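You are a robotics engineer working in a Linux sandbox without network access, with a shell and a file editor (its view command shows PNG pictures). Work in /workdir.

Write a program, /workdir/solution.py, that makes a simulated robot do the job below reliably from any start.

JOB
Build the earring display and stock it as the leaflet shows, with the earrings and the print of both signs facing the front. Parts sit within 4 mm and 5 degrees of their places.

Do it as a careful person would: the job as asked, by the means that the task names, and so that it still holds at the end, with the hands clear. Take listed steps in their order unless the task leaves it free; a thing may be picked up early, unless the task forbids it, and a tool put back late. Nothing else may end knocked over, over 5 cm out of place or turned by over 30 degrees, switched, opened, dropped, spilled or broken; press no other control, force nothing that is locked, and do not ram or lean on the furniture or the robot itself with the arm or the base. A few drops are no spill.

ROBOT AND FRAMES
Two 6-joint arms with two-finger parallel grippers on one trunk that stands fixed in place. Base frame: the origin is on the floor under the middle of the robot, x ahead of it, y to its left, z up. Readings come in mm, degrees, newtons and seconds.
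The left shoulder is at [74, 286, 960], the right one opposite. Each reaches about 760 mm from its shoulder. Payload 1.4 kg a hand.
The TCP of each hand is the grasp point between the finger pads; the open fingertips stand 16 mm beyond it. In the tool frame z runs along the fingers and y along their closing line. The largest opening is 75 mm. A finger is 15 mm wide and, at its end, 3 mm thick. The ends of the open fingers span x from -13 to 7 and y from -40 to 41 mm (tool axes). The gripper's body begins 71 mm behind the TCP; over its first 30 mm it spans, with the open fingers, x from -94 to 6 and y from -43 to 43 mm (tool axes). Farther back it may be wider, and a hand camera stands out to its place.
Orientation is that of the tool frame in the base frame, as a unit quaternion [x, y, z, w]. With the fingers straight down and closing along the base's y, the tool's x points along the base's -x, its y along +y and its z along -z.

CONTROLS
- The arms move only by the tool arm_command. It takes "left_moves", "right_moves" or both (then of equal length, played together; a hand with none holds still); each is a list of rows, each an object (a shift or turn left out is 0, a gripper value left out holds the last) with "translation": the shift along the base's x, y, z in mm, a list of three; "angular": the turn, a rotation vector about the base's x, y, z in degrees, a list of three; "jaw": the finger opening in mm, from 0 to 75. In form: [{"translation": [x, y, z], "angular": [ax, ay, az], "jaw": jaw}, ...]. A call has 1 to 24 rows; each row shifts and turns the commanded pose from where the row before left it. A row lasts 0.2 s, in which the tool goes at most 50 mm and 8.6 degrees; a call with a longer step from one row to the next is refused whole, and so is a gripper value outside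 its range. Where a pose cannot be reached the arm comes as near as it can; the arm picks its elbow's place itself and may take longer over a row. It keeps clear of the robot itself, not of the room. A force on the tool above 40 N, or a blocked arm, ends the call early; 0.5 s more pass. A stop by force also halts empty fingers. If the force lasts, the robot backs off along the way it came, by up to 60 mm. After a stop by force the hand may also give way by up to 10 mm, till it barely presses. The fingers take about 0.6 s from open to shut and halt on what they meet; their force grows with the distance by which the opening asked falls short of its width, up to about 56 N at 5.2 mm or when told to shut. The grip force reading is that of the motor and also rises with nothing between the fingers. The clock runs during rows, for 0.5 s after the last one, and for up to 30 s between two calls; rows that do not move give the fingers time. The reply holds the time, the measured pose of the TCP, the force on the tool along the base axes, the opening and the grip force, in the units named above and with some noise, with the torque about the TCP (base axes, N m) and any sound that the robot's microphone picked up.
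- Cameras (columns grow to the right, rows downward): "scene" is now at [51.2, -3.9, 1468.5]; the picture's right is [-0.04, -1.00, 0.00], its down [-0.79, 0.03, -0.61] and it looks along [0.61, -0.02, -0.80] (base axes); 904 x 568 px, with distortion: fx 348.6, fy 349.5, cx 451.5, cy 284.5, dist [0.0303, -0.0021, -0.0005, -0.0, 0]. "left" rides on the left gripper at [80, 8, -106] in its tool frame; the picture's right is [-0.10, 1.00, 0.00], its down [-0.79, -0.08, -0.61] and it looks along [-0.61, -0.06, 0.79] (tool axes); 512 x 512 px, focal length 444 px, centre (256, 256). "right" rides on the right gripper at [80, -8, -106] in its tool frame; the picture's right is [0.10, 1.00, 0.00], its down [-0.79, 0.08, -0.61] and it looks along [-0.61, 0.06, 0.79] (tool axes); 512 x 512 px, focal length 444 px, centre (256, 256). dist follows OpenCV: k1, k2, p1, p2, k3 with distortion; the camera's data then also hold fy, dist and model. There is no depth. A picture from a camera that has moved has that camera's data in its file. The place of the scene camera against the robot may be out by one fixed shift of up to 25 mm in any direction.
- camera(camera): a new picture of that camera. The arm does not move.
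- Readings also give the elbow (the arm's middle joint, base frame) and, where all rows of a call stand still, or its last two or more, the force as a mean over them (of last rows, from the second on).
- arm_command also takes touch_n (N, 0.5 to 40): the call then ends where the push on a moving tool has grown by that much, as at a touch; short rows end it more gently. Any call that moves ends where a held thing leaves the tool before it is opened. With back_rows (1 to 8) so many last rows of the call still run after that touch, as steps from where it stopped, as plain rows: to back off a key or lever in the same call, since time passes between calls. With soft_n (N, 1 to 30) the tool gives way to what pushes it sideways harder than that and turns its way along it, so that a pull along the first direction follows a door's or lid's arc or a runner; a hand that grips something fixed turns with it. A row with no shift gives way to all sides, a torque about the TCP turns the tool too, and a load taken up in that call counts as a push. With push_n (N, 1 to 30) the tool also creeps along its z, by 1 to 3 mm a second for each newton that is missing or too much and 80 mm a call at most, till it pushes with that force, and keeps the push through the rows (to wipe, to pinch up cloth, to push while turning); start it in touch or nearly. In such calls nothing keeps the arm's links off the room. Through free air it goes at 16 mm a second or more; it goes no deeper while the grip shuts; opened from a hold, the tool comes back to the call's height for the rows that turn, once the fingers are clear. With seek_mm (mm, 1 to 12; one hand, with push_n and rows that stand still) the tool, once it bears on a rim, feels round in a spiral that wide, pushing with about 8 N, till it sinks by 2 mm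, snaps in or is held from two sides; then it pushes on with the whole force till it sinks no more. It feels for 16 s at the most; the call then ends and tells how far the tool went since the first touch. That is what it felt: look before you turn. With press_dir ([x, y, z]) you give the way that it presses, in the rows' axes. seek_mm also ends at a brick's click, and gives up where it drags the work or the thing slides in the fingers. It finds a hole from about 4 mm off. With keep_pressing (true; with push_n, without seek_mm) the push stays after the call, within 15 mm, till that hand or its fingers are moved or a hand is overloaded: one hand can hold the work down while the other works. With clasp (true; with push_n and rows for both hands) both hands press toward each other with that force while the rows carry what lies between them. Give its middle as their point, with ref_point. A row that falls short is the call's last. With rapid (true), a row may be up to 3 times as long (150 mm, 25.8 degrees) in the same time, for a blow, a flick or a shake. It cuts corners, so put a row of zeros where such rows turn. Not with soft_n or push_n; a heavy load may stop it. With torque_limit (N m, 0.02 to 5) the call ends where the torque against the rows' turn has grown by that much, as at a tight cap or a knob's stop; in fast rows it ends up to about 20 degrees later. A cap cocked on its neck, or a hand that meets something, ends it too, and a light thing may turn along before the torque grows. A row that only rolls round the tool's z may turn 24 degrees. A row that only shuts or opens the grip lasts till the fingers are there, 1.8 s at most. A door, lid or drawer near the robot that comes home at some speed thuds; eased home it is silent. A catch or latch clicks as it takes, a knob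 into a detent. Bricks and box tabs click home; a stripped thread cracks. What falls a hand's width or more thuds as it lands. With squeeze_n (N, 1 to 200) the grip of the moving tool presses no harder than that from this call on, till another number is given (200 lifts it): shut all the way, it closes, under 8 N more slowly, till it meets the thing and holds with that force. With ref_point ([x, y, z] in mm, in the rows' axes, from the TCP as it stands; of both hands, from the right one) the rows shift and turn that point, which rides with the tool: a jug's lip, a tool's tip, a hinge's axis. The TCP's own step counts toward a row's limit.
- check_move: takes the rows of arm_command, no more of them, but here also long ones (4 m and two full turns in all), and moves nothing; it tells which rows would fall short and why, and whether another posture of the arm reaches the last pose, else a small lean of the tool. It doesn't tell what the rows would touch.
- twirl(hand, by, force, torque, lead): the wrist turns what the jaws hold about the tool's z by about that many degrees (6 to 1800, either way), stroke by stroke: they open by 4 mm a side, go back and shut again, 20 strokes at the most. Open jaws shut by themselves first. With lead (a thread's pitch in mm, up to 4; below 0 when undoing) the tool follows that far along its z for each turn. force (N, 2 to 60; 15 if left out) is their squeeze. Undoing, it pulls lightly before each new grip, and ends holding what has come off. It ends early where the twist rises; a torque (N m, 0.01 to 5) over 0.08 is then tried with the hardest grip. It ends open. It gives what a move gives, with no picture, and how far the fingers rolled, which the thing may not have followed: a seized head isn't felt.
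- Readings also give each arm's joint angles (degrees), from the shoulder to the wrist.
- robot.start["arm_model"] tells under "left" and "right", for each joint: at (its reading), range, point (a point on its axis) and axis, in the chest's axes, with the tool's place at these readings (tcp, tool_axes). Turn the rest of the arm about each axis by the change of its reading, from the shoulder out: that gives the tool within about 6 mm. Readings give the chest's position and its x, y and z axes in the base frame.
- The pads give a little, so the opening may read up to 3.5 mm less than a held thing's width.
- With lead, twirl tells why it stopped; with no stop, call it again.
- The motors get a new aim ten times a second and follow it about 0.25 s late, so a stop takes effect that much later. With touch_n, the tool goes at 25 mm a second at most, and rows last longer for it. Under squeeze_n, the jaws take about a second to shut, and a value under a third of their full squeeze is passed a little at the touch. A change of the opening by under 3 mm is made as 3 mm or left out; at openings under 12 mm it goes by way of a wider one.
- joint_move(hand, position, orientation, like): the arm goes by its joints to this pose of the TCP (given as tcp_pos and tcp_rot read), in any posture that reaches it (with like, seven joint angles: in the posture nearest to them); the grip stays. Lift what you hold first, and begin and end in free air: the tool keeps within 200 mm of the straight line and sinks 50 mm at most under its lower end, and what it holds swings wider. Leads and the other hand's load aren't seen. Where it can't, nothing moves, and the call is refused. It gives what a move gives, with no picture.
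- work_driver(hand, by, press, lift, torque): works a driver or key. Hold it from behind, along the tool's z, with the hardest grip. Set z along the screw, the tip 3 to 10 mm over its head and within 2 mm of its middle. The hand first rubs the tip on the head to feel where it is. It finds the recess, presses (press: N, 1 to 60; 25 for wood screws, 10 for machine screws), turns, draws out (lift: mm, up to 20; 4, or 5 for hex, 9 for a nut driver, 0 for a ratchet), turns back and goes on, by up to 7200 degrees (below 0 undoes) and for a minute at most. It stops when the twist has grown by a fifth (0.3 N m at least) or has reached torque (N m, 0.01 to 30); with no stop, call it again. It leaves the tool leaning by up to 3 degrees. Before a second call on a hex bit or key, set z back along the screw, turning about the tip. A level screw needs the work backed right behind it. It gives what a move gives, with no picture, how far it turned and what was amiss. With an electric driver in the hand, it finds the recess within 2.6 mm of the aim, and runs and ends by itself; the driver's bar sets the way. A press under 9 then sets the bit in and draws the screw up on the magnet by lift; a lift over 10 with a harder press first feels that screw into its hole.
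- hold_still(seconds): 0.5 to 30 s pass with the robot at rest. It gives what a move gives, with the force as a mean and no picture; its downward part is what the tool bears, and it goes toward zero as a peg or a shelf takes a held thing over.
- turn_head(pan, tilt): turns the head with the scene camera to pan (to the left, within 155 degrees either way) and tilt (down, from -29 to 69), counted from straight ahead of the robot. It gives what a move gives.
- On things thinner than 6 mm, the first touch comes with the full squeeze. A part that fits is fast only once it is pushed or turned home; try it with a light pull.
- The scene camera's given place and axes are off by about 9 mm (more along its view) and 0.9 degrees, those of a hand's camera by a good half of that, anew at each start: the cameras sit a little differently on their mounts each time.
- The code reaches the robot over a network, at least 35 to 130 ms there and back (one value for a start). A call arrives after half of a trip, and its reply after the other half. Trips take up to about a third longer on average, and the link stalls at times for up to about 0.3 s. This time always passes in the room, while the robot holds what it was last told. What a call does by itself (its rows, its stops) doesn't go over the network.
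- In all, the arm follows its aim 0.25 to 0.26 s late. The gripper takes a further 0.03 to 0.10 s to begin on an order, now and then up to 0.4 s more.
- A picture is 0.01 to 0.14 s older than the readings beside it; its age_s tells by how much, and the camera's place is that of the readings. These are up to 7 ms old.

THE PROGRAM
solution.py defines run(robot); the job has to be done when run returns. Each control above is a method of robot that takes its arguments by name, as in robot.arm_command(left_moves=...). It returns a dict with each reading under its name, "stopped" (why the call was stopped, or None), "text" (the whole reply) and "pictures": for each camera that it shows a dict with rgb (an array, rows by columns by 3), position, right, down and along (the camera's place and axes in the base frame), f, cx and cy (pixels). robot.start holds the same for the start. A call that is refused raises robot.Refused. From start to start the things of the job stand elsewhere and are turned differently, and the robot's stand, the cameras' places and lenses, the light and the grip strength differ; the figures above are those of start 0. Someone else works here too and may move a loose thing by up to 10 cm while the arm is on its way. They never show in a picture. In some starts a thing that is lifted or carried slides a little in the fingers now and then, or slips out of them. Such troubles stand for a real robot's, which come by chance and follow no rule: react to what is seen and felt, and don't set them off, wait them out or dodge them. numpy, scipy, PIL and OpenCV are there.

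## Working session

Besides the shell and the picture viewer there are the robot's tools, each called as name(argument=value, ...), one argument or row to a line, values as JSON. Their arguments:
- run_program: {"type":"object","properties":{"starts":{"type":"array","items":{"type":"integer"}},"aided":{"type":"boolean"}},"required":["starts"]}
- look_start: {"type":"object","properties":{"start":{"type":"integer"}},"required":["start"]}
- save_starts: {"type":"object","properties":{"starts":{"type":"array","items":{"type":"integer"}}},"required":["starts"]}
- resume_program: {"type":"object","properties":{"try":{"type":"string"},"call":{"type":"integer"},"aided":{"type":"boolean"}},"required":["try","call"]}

Start 0 reads:
time: 0.0
left_tcp_pos: [270.1, 49.8, 961.0]
left_tcp_rot: [0.002, 1.0, -0.002, 0.006]
left_force: [-0.3, -0.2, -0.6]
left_torque: [-0.01, 0.0, -0.01]
left_opening: 75.0
left_gripper_force: 0.0
left_joint angles: [44.7, 18.0, 0.0, 87.9, 73.4, 90.4, 44.5]
left_elbow: [132.0, 228.0, 1211.0]
right_tcp_pos: [213.4, -516.8, 958.6]
right_tcp_rot: [0.0, 1.0, -0.006, -0.003]
right_force: [0.5, 0.5, -0.5]
right_torque: [0.0, 0.01, 0.0]
right_opening: 75.0
right_gripper_force: 0.0
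right_joint angles: [-47.3, 4.5, 0.0, 104.9, 70.3, 90.7, -47.3]
right_elbow: [86.9, -329.9, 1223.1]
chest position: [0.0, -0.1, 960.2]
chest axes: [[1.0, -0.0004, 0.0], [0.0004, 1.0, 0.0], [0.0, 0.0, 1.0]]
head pan, tilt: [-2.3, 52.7]
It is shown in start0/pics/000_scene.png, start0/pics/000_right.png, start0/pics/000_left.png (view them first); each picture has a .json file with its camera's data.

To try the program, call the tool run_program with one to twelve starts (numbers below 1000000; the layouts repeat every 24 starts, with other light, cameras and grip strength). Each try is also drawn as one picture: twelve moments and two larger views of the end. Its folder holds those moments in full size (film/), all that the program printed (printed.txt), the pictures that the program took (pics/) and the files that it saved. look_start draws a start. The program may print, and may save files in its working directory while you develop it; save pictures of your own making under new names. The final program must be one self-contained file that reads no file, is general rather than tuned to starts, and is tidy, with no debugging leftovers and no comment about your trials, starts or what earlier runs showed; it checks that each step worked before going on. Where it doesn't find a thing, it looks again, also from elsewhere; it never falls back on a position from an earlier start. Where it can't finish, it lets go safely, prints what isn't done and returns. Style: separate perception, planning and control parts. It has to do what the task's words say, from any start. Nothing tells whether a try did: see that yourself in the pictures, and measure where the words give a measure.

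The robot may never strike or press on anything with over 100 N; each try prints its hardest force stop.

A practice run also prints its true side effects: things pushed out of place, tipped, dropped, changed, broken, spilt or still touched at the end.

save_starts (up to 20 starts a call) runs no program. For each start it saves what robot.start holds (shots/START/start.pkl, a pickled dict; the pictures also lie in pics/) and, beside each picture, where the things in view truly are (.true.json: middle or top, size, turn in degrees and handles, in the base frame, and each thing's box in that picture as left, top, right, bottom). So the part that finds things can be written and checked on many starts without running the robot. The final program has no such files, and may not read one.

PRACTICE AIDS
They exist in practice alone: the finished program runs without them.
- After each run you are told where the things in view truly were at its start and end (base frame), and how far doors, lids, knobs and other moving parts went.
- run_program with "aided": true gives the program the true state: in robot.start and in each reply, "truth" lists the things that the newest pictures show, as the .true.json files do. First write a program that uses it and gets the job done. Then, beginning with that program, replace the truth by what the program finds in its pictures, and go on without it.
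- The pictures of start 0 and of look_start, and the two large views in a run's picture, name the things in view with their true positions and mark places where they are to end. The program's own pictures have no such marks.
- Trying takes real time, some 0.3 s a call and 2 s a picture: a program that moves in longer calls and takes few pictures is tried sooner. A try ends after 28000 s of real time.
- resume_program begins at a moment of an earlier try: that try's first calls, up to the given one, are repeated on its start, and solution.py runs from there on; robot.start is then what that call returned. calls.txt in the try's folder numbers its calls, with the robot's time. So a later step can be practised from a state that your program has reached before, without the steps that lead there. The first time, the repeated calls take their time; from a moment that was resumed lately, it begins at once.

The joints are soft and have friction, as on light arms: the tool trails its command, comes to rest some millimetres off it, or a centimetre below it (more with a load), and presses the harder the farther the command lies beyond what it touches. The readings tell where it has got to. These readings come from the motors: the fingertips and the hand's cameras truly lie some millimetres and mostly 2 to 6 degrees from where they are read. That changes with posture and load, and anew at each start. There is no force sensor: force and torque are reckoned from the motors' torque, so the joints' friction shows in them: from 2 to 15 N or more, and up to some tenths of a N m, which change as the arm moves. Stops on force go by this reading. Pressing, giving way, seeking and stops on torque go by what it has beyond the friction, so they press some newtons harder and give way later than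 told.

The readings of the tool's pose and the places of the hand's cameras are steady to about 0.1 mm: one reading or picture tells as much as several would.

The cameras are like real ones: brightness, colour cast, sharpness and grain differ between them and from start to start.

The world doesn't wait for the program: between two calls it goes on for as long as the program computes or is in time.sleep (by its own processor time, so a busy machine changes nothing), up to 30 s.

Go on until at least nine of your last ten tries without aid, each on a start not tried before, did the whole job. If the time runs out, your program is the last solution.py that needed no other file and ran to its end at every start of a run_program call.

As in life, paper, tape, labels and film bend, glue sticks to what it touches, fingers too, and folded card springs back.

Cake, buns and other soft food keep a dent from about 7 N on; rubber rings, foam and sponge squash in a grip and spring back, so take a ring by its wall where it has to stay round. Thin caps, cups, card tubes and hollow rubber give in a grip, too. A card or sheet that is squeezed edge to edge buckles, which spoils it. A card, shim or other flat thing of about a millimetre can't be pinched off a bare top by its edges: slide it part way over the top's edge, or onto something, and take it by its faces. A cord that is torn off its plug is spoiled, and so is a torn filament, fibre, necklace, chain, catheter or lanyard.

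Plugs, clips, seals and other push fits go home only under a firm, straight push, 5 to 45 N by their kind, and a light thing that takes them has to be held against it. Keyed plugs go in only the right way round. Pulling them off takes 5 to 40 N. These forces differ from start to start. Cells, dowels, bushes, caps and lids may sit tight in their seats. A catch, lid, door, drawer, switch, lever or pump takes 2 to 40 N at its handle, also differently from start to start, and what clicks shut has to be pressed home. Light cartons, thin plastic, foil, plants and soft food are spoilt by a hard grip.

```bash
cd /workdir; ls -laR . | head -50; cat start0/pics/*.json; nproc; free -g; python3 -c "import cv2, numpy, scipy; print(cv2.__version__, numpy.__version__, scipy.__version__)"
```

```text
.:
total 16
drwxr-xr-x  4 agent agent 4096 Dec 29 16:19 .
drwxr-xr-x 22 root  root  4096 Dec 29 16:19 ..
drwxr-xr-x  2 agent agent 4096 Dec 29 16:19 pics
drwxr-xr-x  3 agent agent 4096 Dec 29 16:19 start0

./pics:
total 8
drwxr-xr-x 2 agent agent 4096 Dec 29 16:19 .
drwxr-xr-x 4 agent agent 4096 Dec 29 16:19 ..

./start0:
total 12
drwxr-xr-x 3 agent agent 4096 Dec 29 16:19 .
drwxr-xr-x 4 agent agent 4096 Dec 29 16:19 ..
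drwxr-xr-x 2 agent agent 4096 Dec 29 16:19 pics

./start0/pics:
total 1328
drwxr-xr-x 2 agent agent   4096 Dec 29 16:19 .
drwxr-xr-x 3 agent agent   4096 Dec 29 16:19 ..
-rw-r--r-- 1 agent agent    196 Jan  1  1970 000_left.json
-rw-r--r-- 1 agent agent 271158 Jan  1  1970 000_left.png
-rw-r--r-- 1 agent agent    197 Jan  1  1970 000_right.json
-rw-r--r-- 1 agent agent 403919 Jan  1  1970 000_right.png
-rw-r--r-- 1 agent agent    272 Jan  1  1970 000_scene.json
-rw-r--r-- 1 agent agent 656379 Jan  1  1970 000_scene.png
{"position": [188.5, 58.5, 1065.5], "right": [0.1023, 0.9947, -0.0019], "down": [0.7782, -0.0788, 0.623], "along": [0.6196, -0.0652, -0.7823], "f": 444.4, "cx": 256.0, "cy": 256.0, "age_s": 0.029}{"position": [134.4, -522.6, 1065.5], "right": [-0.0976, 0.9951, -0.0121], "down": [0.7897, 0.0849, 0.6075], "along": [0.6056, 0.0497, -0.7942], "f": 444.4, "cx": 256.0, "cy": 256.0, "age_s": 0.03}{"position": [51.2, -3.9, 1468.5], "right": [-0.0409, -0.9992, 0.0], "down": [-0.7945, 0.0325, -0.6064], "along": [0.6059, -0.0248, -0.7951], "f": 348.6, "cx": 451.5, "cy": 284.5, "fy": 349.5, "dist": [0.0303, -0.0021, -0.0005, -0.0, 0], "model": "radial", "age_s": 0.027}2
               total        used        free      shared  buff/cache   available
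Mem:               3           0           3           0           0           3
Swap:              0           0           0
4.12.0 2.3.5 1.16.1
```

View /workdir/start0/pics/000_scene.png

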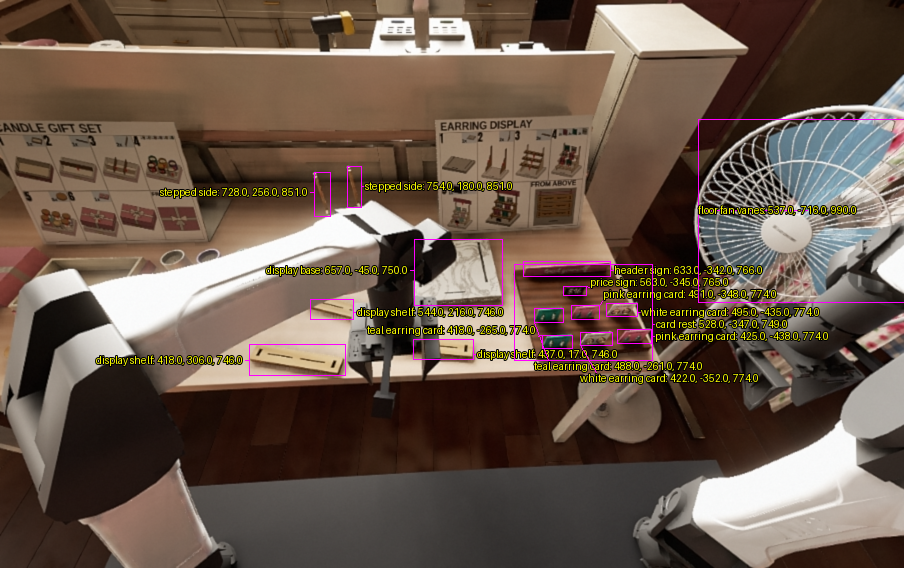

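View /workdir/start0/pics/000_right.png

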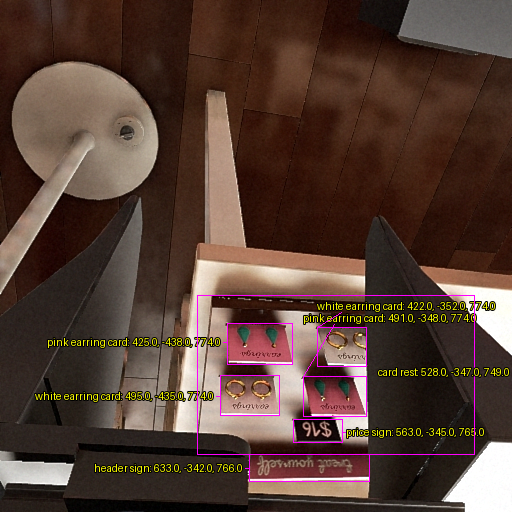

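View /workdir/start0/pics/000_left.png

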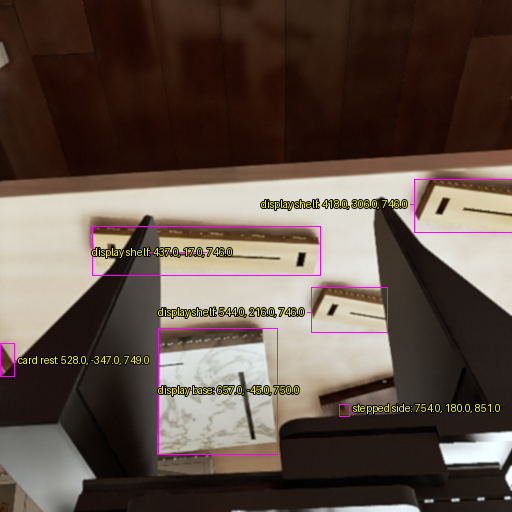

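save_starts(
  starts=[0,1,2,3,4,5,6,7,8,9,10,11],
)

```text
shots/0: start.pkl, pics/000_scene.true.json, pics/000_right.true.json, pics/000_left.true.json
shots/1: start.pkl, pics/000_scene.true.json, pics/000_right.true.json, pics/000_left.true.json
shots/2: start.pkl, pics/000_scene.true.json, pics/000_right.true.json, pics/000_left.true.json
shots/3: start.pkl, pics/000_scene.true.json, pics/000_right.true.json, pics/000_left.true.json
shots/4: start.pkl, pics/000_scene.true.json, pics/000_right.true.json, pics/000_left.true.json
shots/5: start.pkl, pics/000_scene.true.json, pics/000_right.true.json, pics/000_left.true.json
shots/6: start.pkl, pics/000_scene.true.json, pics/000_right.true.json, pics/000_left.true.json
shots/7: start.pkl, pics/000_scene.true.json, pics/000_right.true.json, pics/000_left.true.json
shots/8: start.pkl, pics/000_scene.true.json, pics/000_right.true.json, pics/000_left.true.json
shots/9: start.pkl, pics/000_scene.true.json, pics/000_right.true.json, pics/000_left.true.json
shots/10: start.pkl, pics/000_scene.true.json, pics/000_right.true.json, pics/000_left.true.json
shots/11: start.pkl, pics/000_scene.true.json, pics/000_right.true.json, pics/000_left.true.json
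```

```bash
cd /workdir; python3 -c "
from PIL import Image
im=Image.open('start0/pics/000_scene.png'); print(im.size)
im.crop((425,105,605,240)).resize((1260,945),Image.LANCZOS).save('/tmp/leaf.png')
"; ls shots shots/0 shots/0/pics; pip list 2>/dev/null | head -80
```

```text
(904, 568)
shots:
0
1
10
11
2
3
4
5
6
7
8
9

shots/0:
pics
start.pkl

shots/0/pics:
000_left.json
000_left.png
000_left.true.json
000_right.json
000_right.png
000_right.true.json
000_scene.json
000_scene.png
000_scene.true.json
```

save_starts(
  starts=[12,13,14,15,16,17,18,19,20,21,22,23],
)

```text
shots/12: start.pkl, pics/000_scene.true.json, pics/000_right.true.json, pics/000_left.true.json
shots/13: start.pkl, pics/000_scene.true.json, pics/000_right.true.json, pics/000_left.true.json
shots/14: start.pkl, pics/000_scene.true.json, pics/000_right.true.json, pics/000_left.true.json
shots/15: start.pkl, pics/000_scene.true.json, pics/000_right.true.json, pics/000_left.true.json
shots/16: start.pkl, pics/000_scene.true.json, pics/000_right.true.json, pics/000_left.true.json
shots/17: start.pkl, pics/000_scene.true.json, pics/000_right.true.json, pics/000_left.true.json
shots/18: start.pkl, pics/000_scene.true.json, pics/000_right.true.json, pics/000_left.true.json
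shots/19: start.pkl, pics/000_scene.true.json, pics/000_right.true.json, pics/000_left.true.json
shots/20: start.pkl, pics/000_scene.true.json, pics/000_right.true.json, pics/000_left.true.json
shots/21: start.pkl, pics/000_scene.true.json, pics/000_right.true.json, pics/000_left.true.json
shots/22: start.pkl, pics/000_scene.true.json, pics/000_right.true.json, pics/000_left.true.json
shots/23: start.pkl, pics/000_scene.true.json, pics/000_right.true.json, pics/000_left.true.json
```

```bash
cd /workdir; cat shots/0/pics/000_scene.true.json; echo; cat shots/0/pics/000_left.true.json; python3 -c "
import pickle
d=pickle.load(open('shots/0/start.pkl','rb'))
for k,v in d.items():
    if k=='pictures':
        for c,p in v.items(): print(c,{a:(b if a!='rgb' else b.shape) for a,b in p.items()})
    else: print(k,':',v)
"
```

```text
{"time_s": 0.0, "things": [{"name": "display base", "centre": [657.0, -45.0, 750.0], "size": [230.0, 200.0, 20.0], "yaw": -87.0, "tilt": 0, "foot_top_z": [740.0, 760.0], "box": [414, 239, 502, 305]}, {"name": "stepped side", "centre": [728.0, 256.0, 851.0], "size": [6.0, 144.0, 215.0], "yaw": -72.0, "tilt": 0, "foot_top_z": [744.0, 959.0], "box": [314, 172, 330, 216]}, {"name": "stepped side", "centre": [754.0, 180.0, 851.0], "size": [6.0, 144.0, 215.0], "yaw": -72.0, "tilt": 0, "foot_top_z": [744.0, 959.0], "box": [347, 166, 361, 207]}, {"name": "display shelf", "centre": [418.0, 306.0, 746.0], "size": [200.0, 36.0, 12.0], "yaw": 78.0, "tilt": 0, "foot_top_z": [740.0, 752.0], "box": [249, 344, 345, 375]}, {"name": "display shelf", "centre": [544.0, 216.0, 746.0], "size": [200.0, 36.0, 12.0], "yaw": -108.0, "tilt": 0, "foot_top_z": [740.0, 752.0], "box": [310, 299, 353, 319]}, {"name": "display shelf", "centre": [437.0, 17.0, 746.0], "size": [200.0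, 36.0, 12.0], "yaw": -98.0, "tilt": 0, "foot_top_z": [740.0, 752.0], "box": [413, 339, 473, 359]}, {"name": "pink earring card", "centre": [491.0, -348.0, 774.0], "size": [55.0, 5.0, 60.0], "yaw": -87.0, "tilt": 0, "foot_top_z": [744.0, 804.0], "box": [571, 305, 599, 319]}, {"name": "teal earring card", "centre": [418.0, -265.0, 774.0], "size": [55.0, 5.0, 60.0], "yaw": -87.0, "tilt": 0, "foot_top_z": [744.0, 804.0], "box": [542, 335, 572, 348]}, {"name": "white earring card", "centre": [495.0, -435.0, 774.0], "size": [55.0, 5.0, 60.0], "yaw": -87.0, "tilt": 0, "foot_top_z": [744.0, 804.0], "box": [606, 303, 637, 316]}, {"name": "pink earring card", "centre": [425.0, -438.0, 774.0], "size": [55.0, 5.0, 60.0], "yaw": -87.0, "tilt": 0, "foot_top_z": [744.0, 804.0], "box": [617, 329, 651, 343]}, {"name": "teal earring card", "centre": [488.0, -261.0, 774.0], "size": [55.0, 5.0, 60.0], "yaw": -87.0, "tilt": 0, "foot_top_z": [744.0, 804.0], "box": [534, 308, 563, 322]}, {"name": "white earring card", "centre": [422.0, -352.0, 774.0], "size": [55.0, 5.0, 60.0], "yaw": -87.0, "tilt": 0, "foot_top_z": [744.0, 804.0], "box": [580, 332, 612, 345]}, {"name": "header sign", "centre": [633.0, -342.0, 766.0], "size": [220.0, 5.0, 44.0], "yaw": -87.0, "tilt": 0, "foot_top_z": [744.0, 788.0], "box": [523, 261, 610, 276]}, {"name": "price sign", "centre": [563.0, -345.0, 765.0], "size": [50.0, 2.0, 42.0], "yaw": -87.0, "tilt": 0, "foot_top_z": [744.0, 786.0], "box": [563, 286, 586, 295]}, {"name": "floor fan vanes", "centre": [537.0, -716.0, 990.0], "moves": "turns", "axis": [0.34, -0.94, 0.0], "pivot": [546.0, -741.0, 990.0], "now": 0.0, "shut_open": [0.0, 180.0], "box": [698, 119, 916, 302]}, {"name": "card rest", "centre": [528.0, -347.0, 749.0], "size": [260.0, 250.0, 18.0], "yaw":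 -87.0, "tilt": 0, "foot_top_z": [740.0, 758.0], "box": [514, 264, 652, 360]}]}
{"time_s": 0.0, "things": [{"name": "display base", "centre": [657.0, -45.0, 750.0], "size": [230.0, 200.0, 20.0], "yaw": -87.0, "tilt": 0, "foot_top_z": [740.0, 760.0], "box": [158, 328, 277, 454]}, {"name": "stepped side", "centre": [728.0, 256.0, 851.0], "size": [6.0, 144.0, 215.0], "yaw": -72.0, "tilt": 0, "foot_top_z": [744.0, 959.0]}, {"name": "stepped side", "centre": [754.0, 180.0, 851.0], "size": [6.0, 144.0, 215.0], "yaw": -72.0, "tilt": 0, "foot_top_z": [744.0, 959.0], "box": [339, 404, 349, 416]}, {"name": "display shelf", "centre": [418.0, 306.0, 746.0], "size": [200.0, 36.0, 12.0], "yaw": 78.0, "tilt": 0, "foot_top_z": [740.0, 752.0], "box": [414, 179, 512, 232]}, {"name": "display shelf", "centre": [544.0, 216.0, 746.0], "size": [200.0, 36.0, 12.0], "yaw": -108.0, "tilt": 0, "foot_top_z": [740.0, 752.0], "box": [311, 287, 387, 332]}, {"name": "display shelf", "centre": [437.0, 17.0, 746.0], "size": [200.0, 36.0, 12.0], "yaw": -98.0, "tilt": 0, "foot_top_z": [740.0, 752.0], "box": [92, 226, 320, 275]}, {"name": "pink earring card", "centre": [491.0, -348.0, 774.0], "size": [55.0, 5.0, 60.0], "yaw": -87.0, "tilt": 0, "foot_top_z": [744.0, 804.0]}, {"name": "teal earring card", "centre": [418.0, -265.0, 774.0], "size": [55.0, 5.0, 60.0], "yaw": -87.0, "tilt": 0, "foot_top_z": [744.0, 804.0]}, {"name": "white earring card", "centre": [495.0, -435.0, 774.0], "size": [55.0, 5.0, 60.0], "yaw": -87.0, "tilt": 0, "foot_top_z": [744.0, 804.0]}, {"name": "pink earring card", "centre": [425.0, -438.0, 774.0], "size": [55.0, 5.0, 60.0], "yaw": -87.0, "tilt": 0, "foot_top_z": [744.0, 804.0]}, {"name": "teal earring card", "centre": [488.0, -261.0, 774.0], "size": [55.0, 5.0, 60.0], "yaw": -87.0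, "tilt": 0, "foot_top_z": [744.0, 804.0]}, {"name": "white earring card", "centre": [422.0, -352.0, 774.0], "size": [55.0, 5.0, 60.0], "yaw": -87.0, "tilt": 0, "foot_top_z": [744.0, 804.0]}, {"name": "header sign", "centre": [633.0, -342.0, 766.0], "size": [220.0, 5.0, 44.0], "yaw": -87.0, "tilt": 0, "foot_top_z": [744.0, 788.0]}, {"name": "price sign", "centre": [563.0, -345.0, 765.0], "size": [50.0, 2.0, 42.0], "yaw": -87.0, "tilt": 0, "foot_top_z": [744.0, 786.0]}, {"name": "floor fan vanes", "centre": [537.0, -716.0, 990.0], "moves": "turns", "axis": [0.34, -0.94, 0.0], "pivot": [546.0, -741.0, 990.0], "now": 0.0, "shut_open": [0.0, 180.0]}, {"name": "card rest", "centre": [528.0, -347.0, 749.0], "size": [260.0, 250.0, 18.0], "yaw": -87.0, "tilt": 0, "foot_top_z": [740.0, 758.0], "box": [0, 343, 14, 376]}]}stopped : None
text : time: 0.0
left_tcp_pos: [270.1, 49.8, 961.0]
left_tcp_rot: [0.002, 1.0, -0.002, 0.006]
left_force: [-0.3, -0.2, -0.6]
left_torque: [-0.01, 0.0, -0.01]
left_opening: 75.0
left_gripper_force: 0.0
left_joint angles: [44.7, 18.0, 0.0, 87.9, 73.4, 90.4, 44.5]
left_elbow: [132.0, 228.0, 1211.0]
right_tcp_pos: [213.4, -516.8, 958.6]
right_tcp_rot: [0.0, 1.0, -0.006, -0.003]
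right_force: [0.5, 0.5, -0.5]
right_torque: [0.0, 0.01, 0.0]
right_opening: 75.0
right_gripper_force: 0.0
right_joint angles: [-47.3, 4.5, 0.0, 104.9, 70.3, 90.7, -47.3]
right_elbow: [86.9, -329.9, 1223.1]
chest position: [0.0, -0.1, 960.2]
chest axes: [[1.0, -0.0004, 0.0], [0.0004, 1.0, 0.0], [0.0, 0.0, 1.0]]
head pan, tilt: [-2.3, 52.7]
time : 0.0
left_tcp_pos : [270.1, 49.8, 961.0]
left_tcp_rot : [0.002, 1.0, -0.002, 0.006]
left_force : [-0.3, -0.2, -0.6]
left_torque : [-0.01, 0.0, -0.01]
left_opening : 75.0
left_gripper_force : 0.0
left_joint angles : [44.7, 18.0, 0.0, 87.9, 73.4, 90.4, 44.5]
left_elbow : [132.0, 228.0, 1211.0]
right_tcp_pos : [213.4, -516.8, 958.6]
right_tcp_rot : [0.0, 1.0, -0.006, -0.003]
right_force : [0.5, 0.5, -0.5]
right_torque : [0.0, 0.01, 0.0]
right_opening : 75.0
right_gripper_force : 0.0
right_joint angles : [-47.3, 4.5, 0.0, 104.9, 70.3, 90.7, -47.3]
right_elbow : [86.9, -329.9, 1223.1]
chest position : [0.0, -0.1, 960.2]
chest axes : [[1.0, -0.0004, 0.0], [0.0004, 1.0, 0.0], [0.0, 0.0, 1.0]]
head pan, tilt : [-2.3, 52.7]
scene {'position': array([  51.2,   -3.9, 1468.5]), 'right': array([-0.0409, -0.9992,  0.    ]), 'down': array([-0.7945,  0.0325, -0.6064]), 'along': array([ 0.6059, -0.0248, -0.7951]), 'f': 348.6, 'cx': 451.5, 'cy': 284.5, 'fy': 349.5, 'dist': array([ 0.0303, -0.0021, -0.0005, -0.    ,  0.    ]), 'model': 'radial', 'age_s': 0.027, 'rgb': (568, 904, 3)}
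right {'position': array([ 134.4, -522.6, 1065.5]), 'right': array([-0.0976,  0.9951, -0.0121]), 'down': array([0.7897, 0.0849, 0.6075]), 'along': array([ 0.6056,  0.0497, -0.7942]), 'f': 444.4, 'cx': 256.0, 'cy': 256.0, 'age_s': 0.03, 'rgb': (512, 512, 3)}
left {'position': array([ 188.5,   58.5, 1065.5]), 'right': array([ 0.1023,  0.9947, -0.0019]), 'down': array([ 0.7782, -0.0788,  0.623 ]), 'along': array([ 0.6196, -0.0652, -0.7823]), 'f': 444.4, 'cx': 256.0, 'cy': 256.0, 'age_s': 0.029, 'rgb': (512, 512, 3)}
arm_model : {'left': {'at': [44.74, 18.04, 0.0, 87.87, 73.4, 90.37, 44.48], 'range': [[-148.0, 173.0], [-88.0, 118.0], [0.0, 0.0], [2.0, 175.0], [-88.0, 88.0], [2.0, 178.0], [-118.0, 118.0]], 'point': [[60.0, 300.0, -40.9], [74.2, 285.9, 0.0], [74.2, 285.9, 0.0], [132.3, 228.3, 251.0], [311.3, 50.9, 241.5], [340.0, 22.5, 168.0], [312.4, 50.2, 132.2]], 'axis': [[0.0, 0.0, -1.0], [0.7039, 0.7103, 0.0], [0.0, 0.0, 0.0], [0.7039, 0.7103, 0.0], [0.7039, 0.7103, 0.0], [0.7103, -0.7038, 0.0119], [-0.013, 0.0038, 0.9999]], 'slides': [False, False, False, False, False, False, False], 'tcp': [270.1, 49.9, 0.7], 'tool_axes': [[-0.9999, 0.0045, -0.013], [0.0045, 1.0, -0.0037], [0.013, -0.0038, -0.9999]]}, 'right': {'at': [-47.26, 4.47, 0.0, 104.87, 70.3, 90.69, -47.3], 'range': [[-148.0, 173.0], [-88.0, 118.0], [0.0, 0.0], [2.0, 175.0], [-88.0, 88.0], [2.0, 178.0], [-118.0, 118.0]], 'point': [[60.0, -300.0, -40.9], [73.6, -314.7, 0.0], [73.6, -314.7, 0.0], [87.6, -329.8, 263.2], [257.9, -514.2, 238.7], [285.0, -543.5, 164.9], [258.1, -515.0, 129.4]], 'axis': [[0.0, 0.0, 1.0], [0.7344, 0.6787, 0.0], [0.0, 0.0, 0.0], [0.7344, 0.6787, 0.0], [0.7344, 0.6787, 0.0], [-0.6787, 0.7344, -0.0063], [-0.0046, -0.0128, -0.9999]], 'slides': [False, False, False, False, False, False, False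], 'tcp': [213.5, -516.7, -1.4], 'tool_axes': [[-1.0, -0.0006, 0.0046], [-0.0006, 0.9999, -0.0128], [-0.0046, -0.0128, -0.9999]]}}
```

View /tmp/leaf.png

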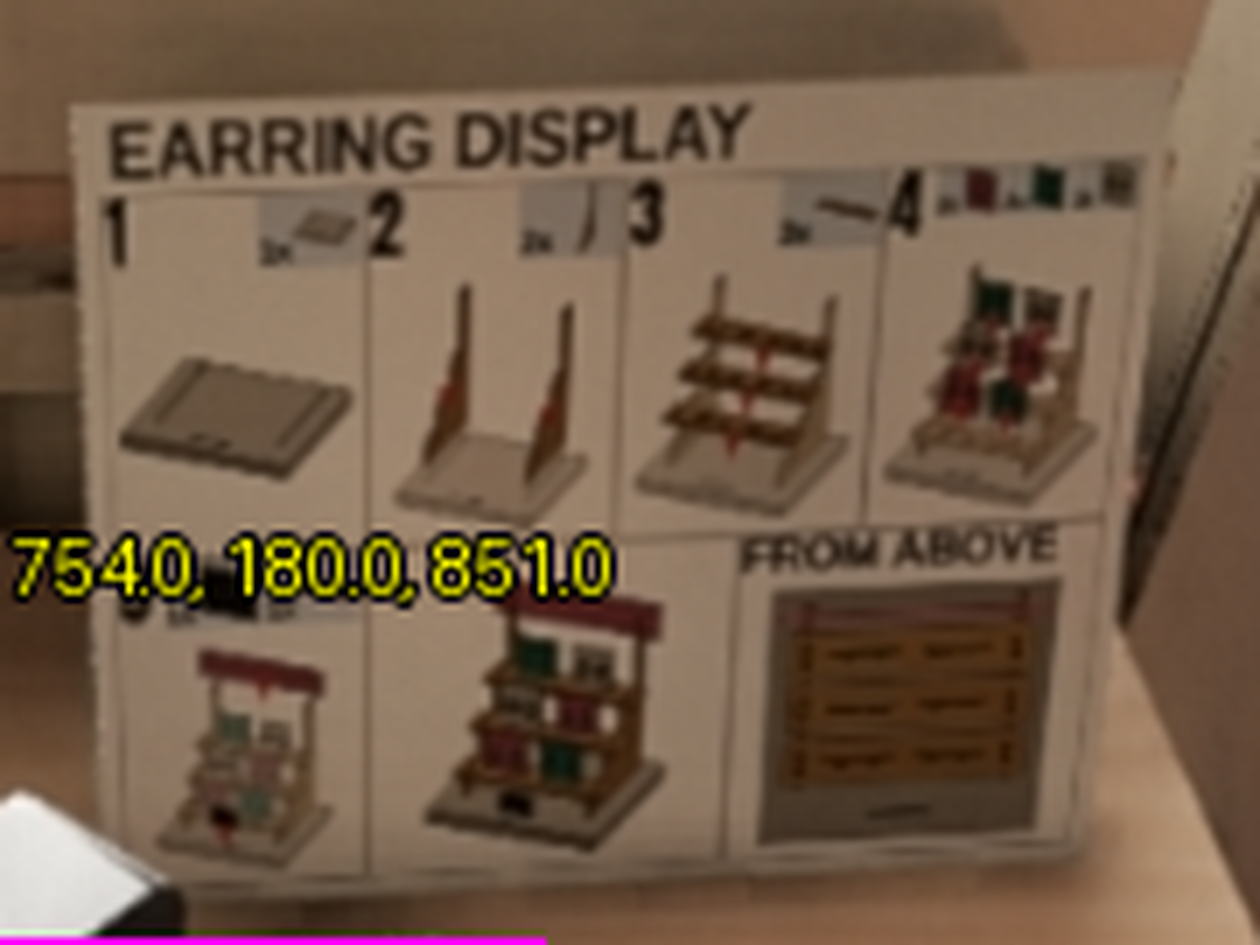

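```bash
cd /workdir; python3 -c "
from PIL import Image, ImageDraw
import pickle
for g in range(6):
    W=Image.new('RGB',(904*2,568*2))
    for i in range(4):
        s=g*4+i
        d=pickle.load(open(f'shots/{s}/start.pkl','rb'))
        im=Image.fromarray(d['pictures']['scene']['rgb'])
        ImageDraw.Draw(im).text((5,5),str(s),fill=(255,255,0))
        W.paste(im,((i%2)*904,(i//2)*568))
    W.save(f'/tmp/sheet{g}.png')
"
python3 -c "
import json,pickle
for s in range(24):
    t=json.load(open(f'shots/{s}/pics/000_scene.true.json'))['things']
    d=pickle.load(open(f'shots/{s}/start.pkl','rb'))
    print(s,d['head pan, tilt'],d['chest position'],d['left_tcp_pos'],d['right_tcp_pos'])
    print('   ',' | '.join(f\"{x['name'].replace('display ','').replace(' earring card','')} {[int(c) for c in x['centre']]} {x.get('yaw')}\" for x in t if 'earring' not in x['name']))
"
```

```text
0 [-2.3, 52.7] [0.0, -0.1, 960.2] [270.1, 49.8, 961.0] [213.4, -516.8, 958.6]
    base [657, -45, 750] -87.0 | stepped side [728, 256, 851] -72.0 | stepped side [754, 180, 851] -72.0 | shelf [418, 306, 746] 78.0 | shelf [544, 216, 746] -108.0 | shelf [437, 17, 746] -98.0 | header sign [633, -342, 766] -87.0 | price sign [563, -345, 765] -87.0 | floor fan vanes [537, -716, 990] None | card rest [528, -347, 749] -87.0
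1 [6.6, 52.4] [0.0, -0.0, 959.8] [296.3, 407.9, 957.8] [297.3, -259.5, 989.4]
    base [640, -35, 750] -109.0 | stepped side [654, 285, 851] -70.0 | stepped side [681, 209, 851] -70.0 | shelf [441, 259, 746] -92.0 | shelf [513, 332, 746] 84.0 | shelf [423, -10, 746] -82.0 | header sign [683, -324, 766] -88.0 | price sign [613, -327, 765] -88.0 | candle lid [500, 485, 748] -90.0 | candle lid [500, 570, 748] -90.0 | match tube [600, 485, 771] -90.0
2 [13.1, 54.3] [-0.1, -0.0, 959.9] [258.0, 92.4, 1022.2] [246.1, -482.1, 994.4]
    base [637, 60, 750] 107.0 | shelf [447, 363, 746] -90.0 | shelf [648, 431, 746] 160.0 | shelf [469, 74, 746] -89.0 | header sign [635, -250, 766] -92.0 | price sign [565, -247, 765] -92.0 | floor fan vanes [537, -616, 990] None | card rest [530, -246, 749] -92.0
3 [7.6, 48.3] [-0.0, 0.1, 960.0] [294.1, 406.3, 958.8] [215.4, -509.1, 1013.7]
    base [666, -39, 750] 88.0 | stepped side [650, 225, 851] -89.0 | stepped side [652, 145, 851] -89.0 | shelf [491, 283, 746] -76.0 | shelf [506, -35, 746] -92.0 | shelf [433, -50, 746] -95.0 | header sign [636, -329, 766] -90.0 | price sign [566, -329, 765] -90.0 | candle lid [500, 485, 748] -90.0 | candle lid [500, 570, 748] -90.0
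4 [-4.5, 56.4] [0.2, -0.1, 960.0] [271.9, 32.4, 981.3] [344.1, -322.9, 979.7]
    base [550, -24, 750] -92.0 | stepped side [619, 245, 851] -82.0 | stepped side [630, 165, 851] -82.0 | shelf [376, 219, 746] -101.0 | shelf [495, 230, 746] -93.0 | shelf [385, -39, 746] -91.0 | header sign [665, -298, 766] -78.0 | price sign [596, -312, 765] -78.0 | card rest [562, -319, 749] -78.0 | floor fan vanes [487, -716, 990] None
5 [13.6, 51.9] [0.1, 0.0, 960.2] [323.3, 89.5, 960.8] [238.7, -492.1, 959.5]
    base [607, 66, 750] 180.0 | stepped side [606, 314, 851] -75.0 | stepped side [626, 237, 851] -75.0 | shelf [372, 290, 746] -91.0 | shelf [444, 155, 746] -89.0 | shelf [359, 6, 746] 78.0 | header sign [659, -282, 766] -99.0 | price sign [590, -271, 765] -99.0 | floor fan vanes [487, -666, 990] None | slotted rest [616, 275, 747] -75.0
6 [-2.7, 56.1] [0.1, 0.0, 959.8] [274.4, 9.9, 961.3] [206.3, -514.4, 959.4]
    base [577, -61, 750] -94.0 | stepped side [661, 235, 851] -108.0 | stepped side [635, 159, 851] -108.0 | shelf [371, 299, 746] 87.0 | shelf [475, 239, 746] -74.0 | shelf [360, 9, 746] -89.0 | header sign [655, -336, 766] -88.0 | price sign [585, -338, 765] -88.0 | floor fan vanes [487, -716, 990] None | card rest [550, -339, 749] -88.0
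7 [9.8, 58.3] [-0.0, 0.1, 959.9] [271.0, 16.4, 990.0] [250.5, -593.7, 962.7]
    base [574, -43, 750] 19.0 | stepped side [612, 253, 851] -79.0 | stepped side [627, 175, 851] -79.0 | shelf [384, 216, 746] -97.0 | shelf [474, 218, 746] -88.0 | shelf [374, -56, 746] -93.0 | header sign [650, -325, 766] -86.0 | price sign [580, -329, 765] -86.0 | floor fan vanes [487, -716, 990] None | card rest [545, -331, 749] -86.0
8 [-5.1, 55.8] [0.0, 0.0, 960.1] [320.9, 87.3, 960.9] [353.3, -176.0, 959.6]
    base [619, 39, 750] -86.0 | stepped side [755, 333, 851] -109.0 | stepped side [730, 257, 851] -109.0 | shelf [428, 265, 746] -88.0 | shelf [567, 359, 746] -84.0 | shelf [428, 23, 746] 88.0 | header sign [667, -233, 766] -90.0 | price sign [597, -232, 765] -90.0 | card rest [562, -232, 749] -90.0
9 [9.3, 48.1] [-0.1, 0.1, 959.9] [283.0, 431.5, 958.2] [239.0, -491.0, 1018.2]
    base [611, 41, 750] -94.0 | stepped side [631, 335, 851] -82.0 | stepped side [642, 256, 851] -82.0 | shelf [433, 280, 746] -96.0 | shelf [503, 332, 746] -88.0 | shelf [439, 12, 746] -106.0 | header sign [660, -245, 766] -88.0 | price sign [590, -247, 765] -88.0 | floor fan vanes [537, -616, 990] None | candle lid [500, 585, 748] -90.0
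10 [4.9, 55.6] [0.0, -0.1, 959.9] [320.8, 90.0, 961.4] [377.3, -193.9, 959.9]
    base [549, 95, 750] -82.0 | stepped side [666, 393, 851] -104.0 | stepped side [647, 315, 851] -104.0 | shelf [394, 329, 746] -92.0 | shelf [455, 408, 746] -93.0 | shelf [380, 85, 746] -92.0 | header sign [639, -187, 766] -88.0 | price sign [569, -188, 765] -88.0 | card rest [534, -189, 749] -88.0 | floor fan vanes [487, -566, 990] None
11 [-5.1, 54.6] [0.0, -0.0, 959.8] [271.5, 36.7, 988.0] [209.8, -515.7, 1012.3]
    base [609, -53, 750] -82.0 | stepped side [699, 220, 851] -89.0 | stepped side [701, 140, 851] -89.0 | shelf [387, 233, 746] -97.0 | shelf [544, 257, 746] -81.0 | shelf [409, -29, 746] -72.0 | header sign [670, -328, 766] -87.0 | price sign [600, -332, 765] -87.0 | floor fan vanes [487, -716, 990] None
12 [14.6, 68.8] [-0.1, 0.1, 960.1] [312.7, 114.7, 994.4] [259.0, -470.1, 982.7]
    base [521, 106, 750] 103.0 | stepped side [709, 374, 851] -99.0 | stepped side [696, 295, 851] -99.0 | shelf [365, 371, 746] -91.0 | shelf [445, 395, 746] -105.0 | shelf [357, 47, 746] 90.0 | header sign [642, -201, 766] -92.0 | price sign [572, -198, 765] -92.0 | floor fan vanes [487, -566, 990] None
13 [-4.8, 56.5] [-0.1, 0.1, 959.9] [274.5, -10.0, 986.8] [294.3, -321.3, 995.9]
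    base [489, -98, 750] -89.0 | stepped side [671, 199, 851] -116.0 | stepped side [636, 127, 851] -116.0 | shelf [332, 155, 746] -98.0 | shelf [480, 220, 746] -78.0 | shelf [344, -65, 746] -93.0 | header sign [585, -363, 766] -91.0 | price sign [515, -362, 765] -91.0 | card rest [480, -362, 749] -91.0
14 [8.2, 47.6] [-0.1, 0.0, 960.1] [265.8, 59.6, 960.8] [228.1, -503.7, 1016.9]
    base [604, -4, 750] -95.0 | stepped side [676, 258, 851] -102.0 | stepped side [659, 180, 851] -102.0 | shelf [379, 299, 746] 78.0 | shelf [518, 291, 746] -95.0 | shelf [434, 71, 746] -92.0 | header sign [693, -287, 766] -89.0 | price sign [623, -288, 765] -89.0 | floor fan vanes [487, -666, 990] None
15 [-6.8, 57.4] [-0.2, 0.0, 959.9] [271.9, 36.7, 961.0] [199.0, -517.2, 959.5]
    base [549, -42, 750] -95.0 | stepped side [553, 238, 851] -101.0 | stepped side [537, 160, 851] -101.0 | shelf [326, 186, 746] -93.0 | shelf [400, 227, 746] -87.0 | shelf [378, -62, 746] -84.0 | header sign [612, -332, 766] -92.0 | price sign [542, -330, 765] -92.0 | floor fan vanes [437, -716, 990] None | slotted rest [545, 199, 747] -101.0
16 [11.4, 46.9] [-0.0, -0.1, 960.0] [309.5, 123.4, 961.5] [244.5, -487.6, 959.8]
    base [556, 59, 750] 85.0 | stepped side [621, 353, 851] -91.0 | stepped side [619, 273, 851] -91.0 | shelf [389, 303, 746] -89.0 | shelf [469, 341, 746] 102.0 | shelf [381, 45, 746] -95.0 | header sign [674, -237, 766] -90.0 | price sign [604, -237, 765] -90.0 | floor fan vanes [487, -616, 990] None | slotted rest [620, 313, 747] -91.0
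17 [-2.2, 50.7] [-0.0, -0.1, 960.0] [291.6, 421.2, 970.3] [279.4, -570.7, 961.8]
    base [644, 19, 750] -173.0 | stepped side [771, 293, 851] -85.0 | stepped side [779, 213, 851] -85.0 | shelf [429, 273, 746] 82.0 | shelf [544, 294, 746] -95.0 | shelf [439, -33, 746] 111.0 | header sign [640, -284, 766] -88.0 | price sign [570, -287, 765] -88.0 | floor fan vanes [537, -666, 990] None | candle lid [500, 535, 748] -90.0
18 [9.3, 56.2] [0.0, -0.0, 960.1] [263.4, 69.2, 997.7] [325.4, -222.9, 960.7]
    base [546, 1, 750] -77.0 | stepped side [605, 301, 851] -94.0 | stepped side [599, 222, 851] -94.0 | shelf [334, 307, 746] -98.0 | shelf [444, 313, 746] -106.0 | shelf [365, -31, 746] -79.0 | header sign [622, -298, 766] -91.0 | price sign [552, -297, 765] -91.0 | card rest [517, -297, 749] -91.0
19 [-2.9, 57.2] [0.2, -0.0, 960.0] [272.5, 24.0, 961.0] [247.4, -593.6, 961.2]
    base [534, -33, 750] -86.0 | stepped side [546, 245, 851] -74.0 | stepped side [567, 168, 851] -74.0 | shelf [331, 226, 746] 91.0 | shelf [418, 212, 746] -87.0 | shelf [329, -65, 746] 116.0 | header sign [600, -339, 766] -96.0 | price sign [531, -332, 765] -96.0 | floor fan vanes [437, -716, 990] None | slotted rest [556, 207, 747] -74.0
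20 [-13.2, 59.3] [0.1, -0.0, 960.0] [271.6, -20.3, 962.4] [181.2, -534.7, 1009.2]
    base [523, -105, 750] -87.0 | stepped side [566, 221, 851] -59.0 | stepped side [607, 152, 851] -59.0 | shelf [329, 204, 746] 86.0 | shelf [438, 211, 746] -87.0 | shelf [345, -127, 746] -75.0 | header sign [613, -393, 766] -87.0 | price sign [543, -396, 765] -87.0 | floor fan vanes [437, -766, 990] None | slotted rest [586, 186, 747] -59.0
21 [4.1, 54.3] [-0.0, 0.1, 960.1] [274.5, 3.8, 961.4] [288.2, -268.9, 959.3]
    base [524, -46, 750] -79.0 | stepped side [583, 223, 851] -86.0 | stepped side [589, 144, 851] -86.0 | shelf [372, 208, 746] 75.0 | shelf [455, 210, 746] -91.0 | shelf [359, -87, 746] 97.0 | header sign [673, -327, 766] -84.0 | price sign [604, -334, 765] -84.0 | card rest [569, -337, 749] -84.0 | slotted rest [586, 184, 747] -86.0
22 [-21.5, 64.2] [0.0, 0.1, 960.0] [274.7, 2.3, 961.8] [202.5, -617.6, 959.8]
    base [516, -110, 750] -94.0 | stepped side [612, 192, 851] -90.0 | stepped side [612, 112, 851] -90.0 | shelf [369, 140, 746] -103.0 | shelf [549, 50, 746] 178.0 | shelf [322, -83, 746] 94.0 | header sign [574, -383, 766] -86.0 | price sign [504, -388, 765] -86.0 | floor fan vanes [437, -766, 990] None | card rest [469, -390, 749] -86.0
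23 [1.3, 57.1] [0.1, -0.0, 960.0] [320.5, 98.6, 960.5] [249.5, -482.4, 959.9]
    base [577, 64, 750] 162.0 | stepped side [647, 375, 851] -115.0 | stepped side [614, 303, 851] -115.0 | shelf [392, 360, 746] -87.0 | shelf [487, 348, 746] -88.0 | shelf [376, 101, 746] -97.0 | header sign [648, -222, 766] -88.0 | price sign [578, -224, 765] -88.0 | floor fan vanes [487, -616, 990] None | card rest [543, -225, 749] -88.0
```

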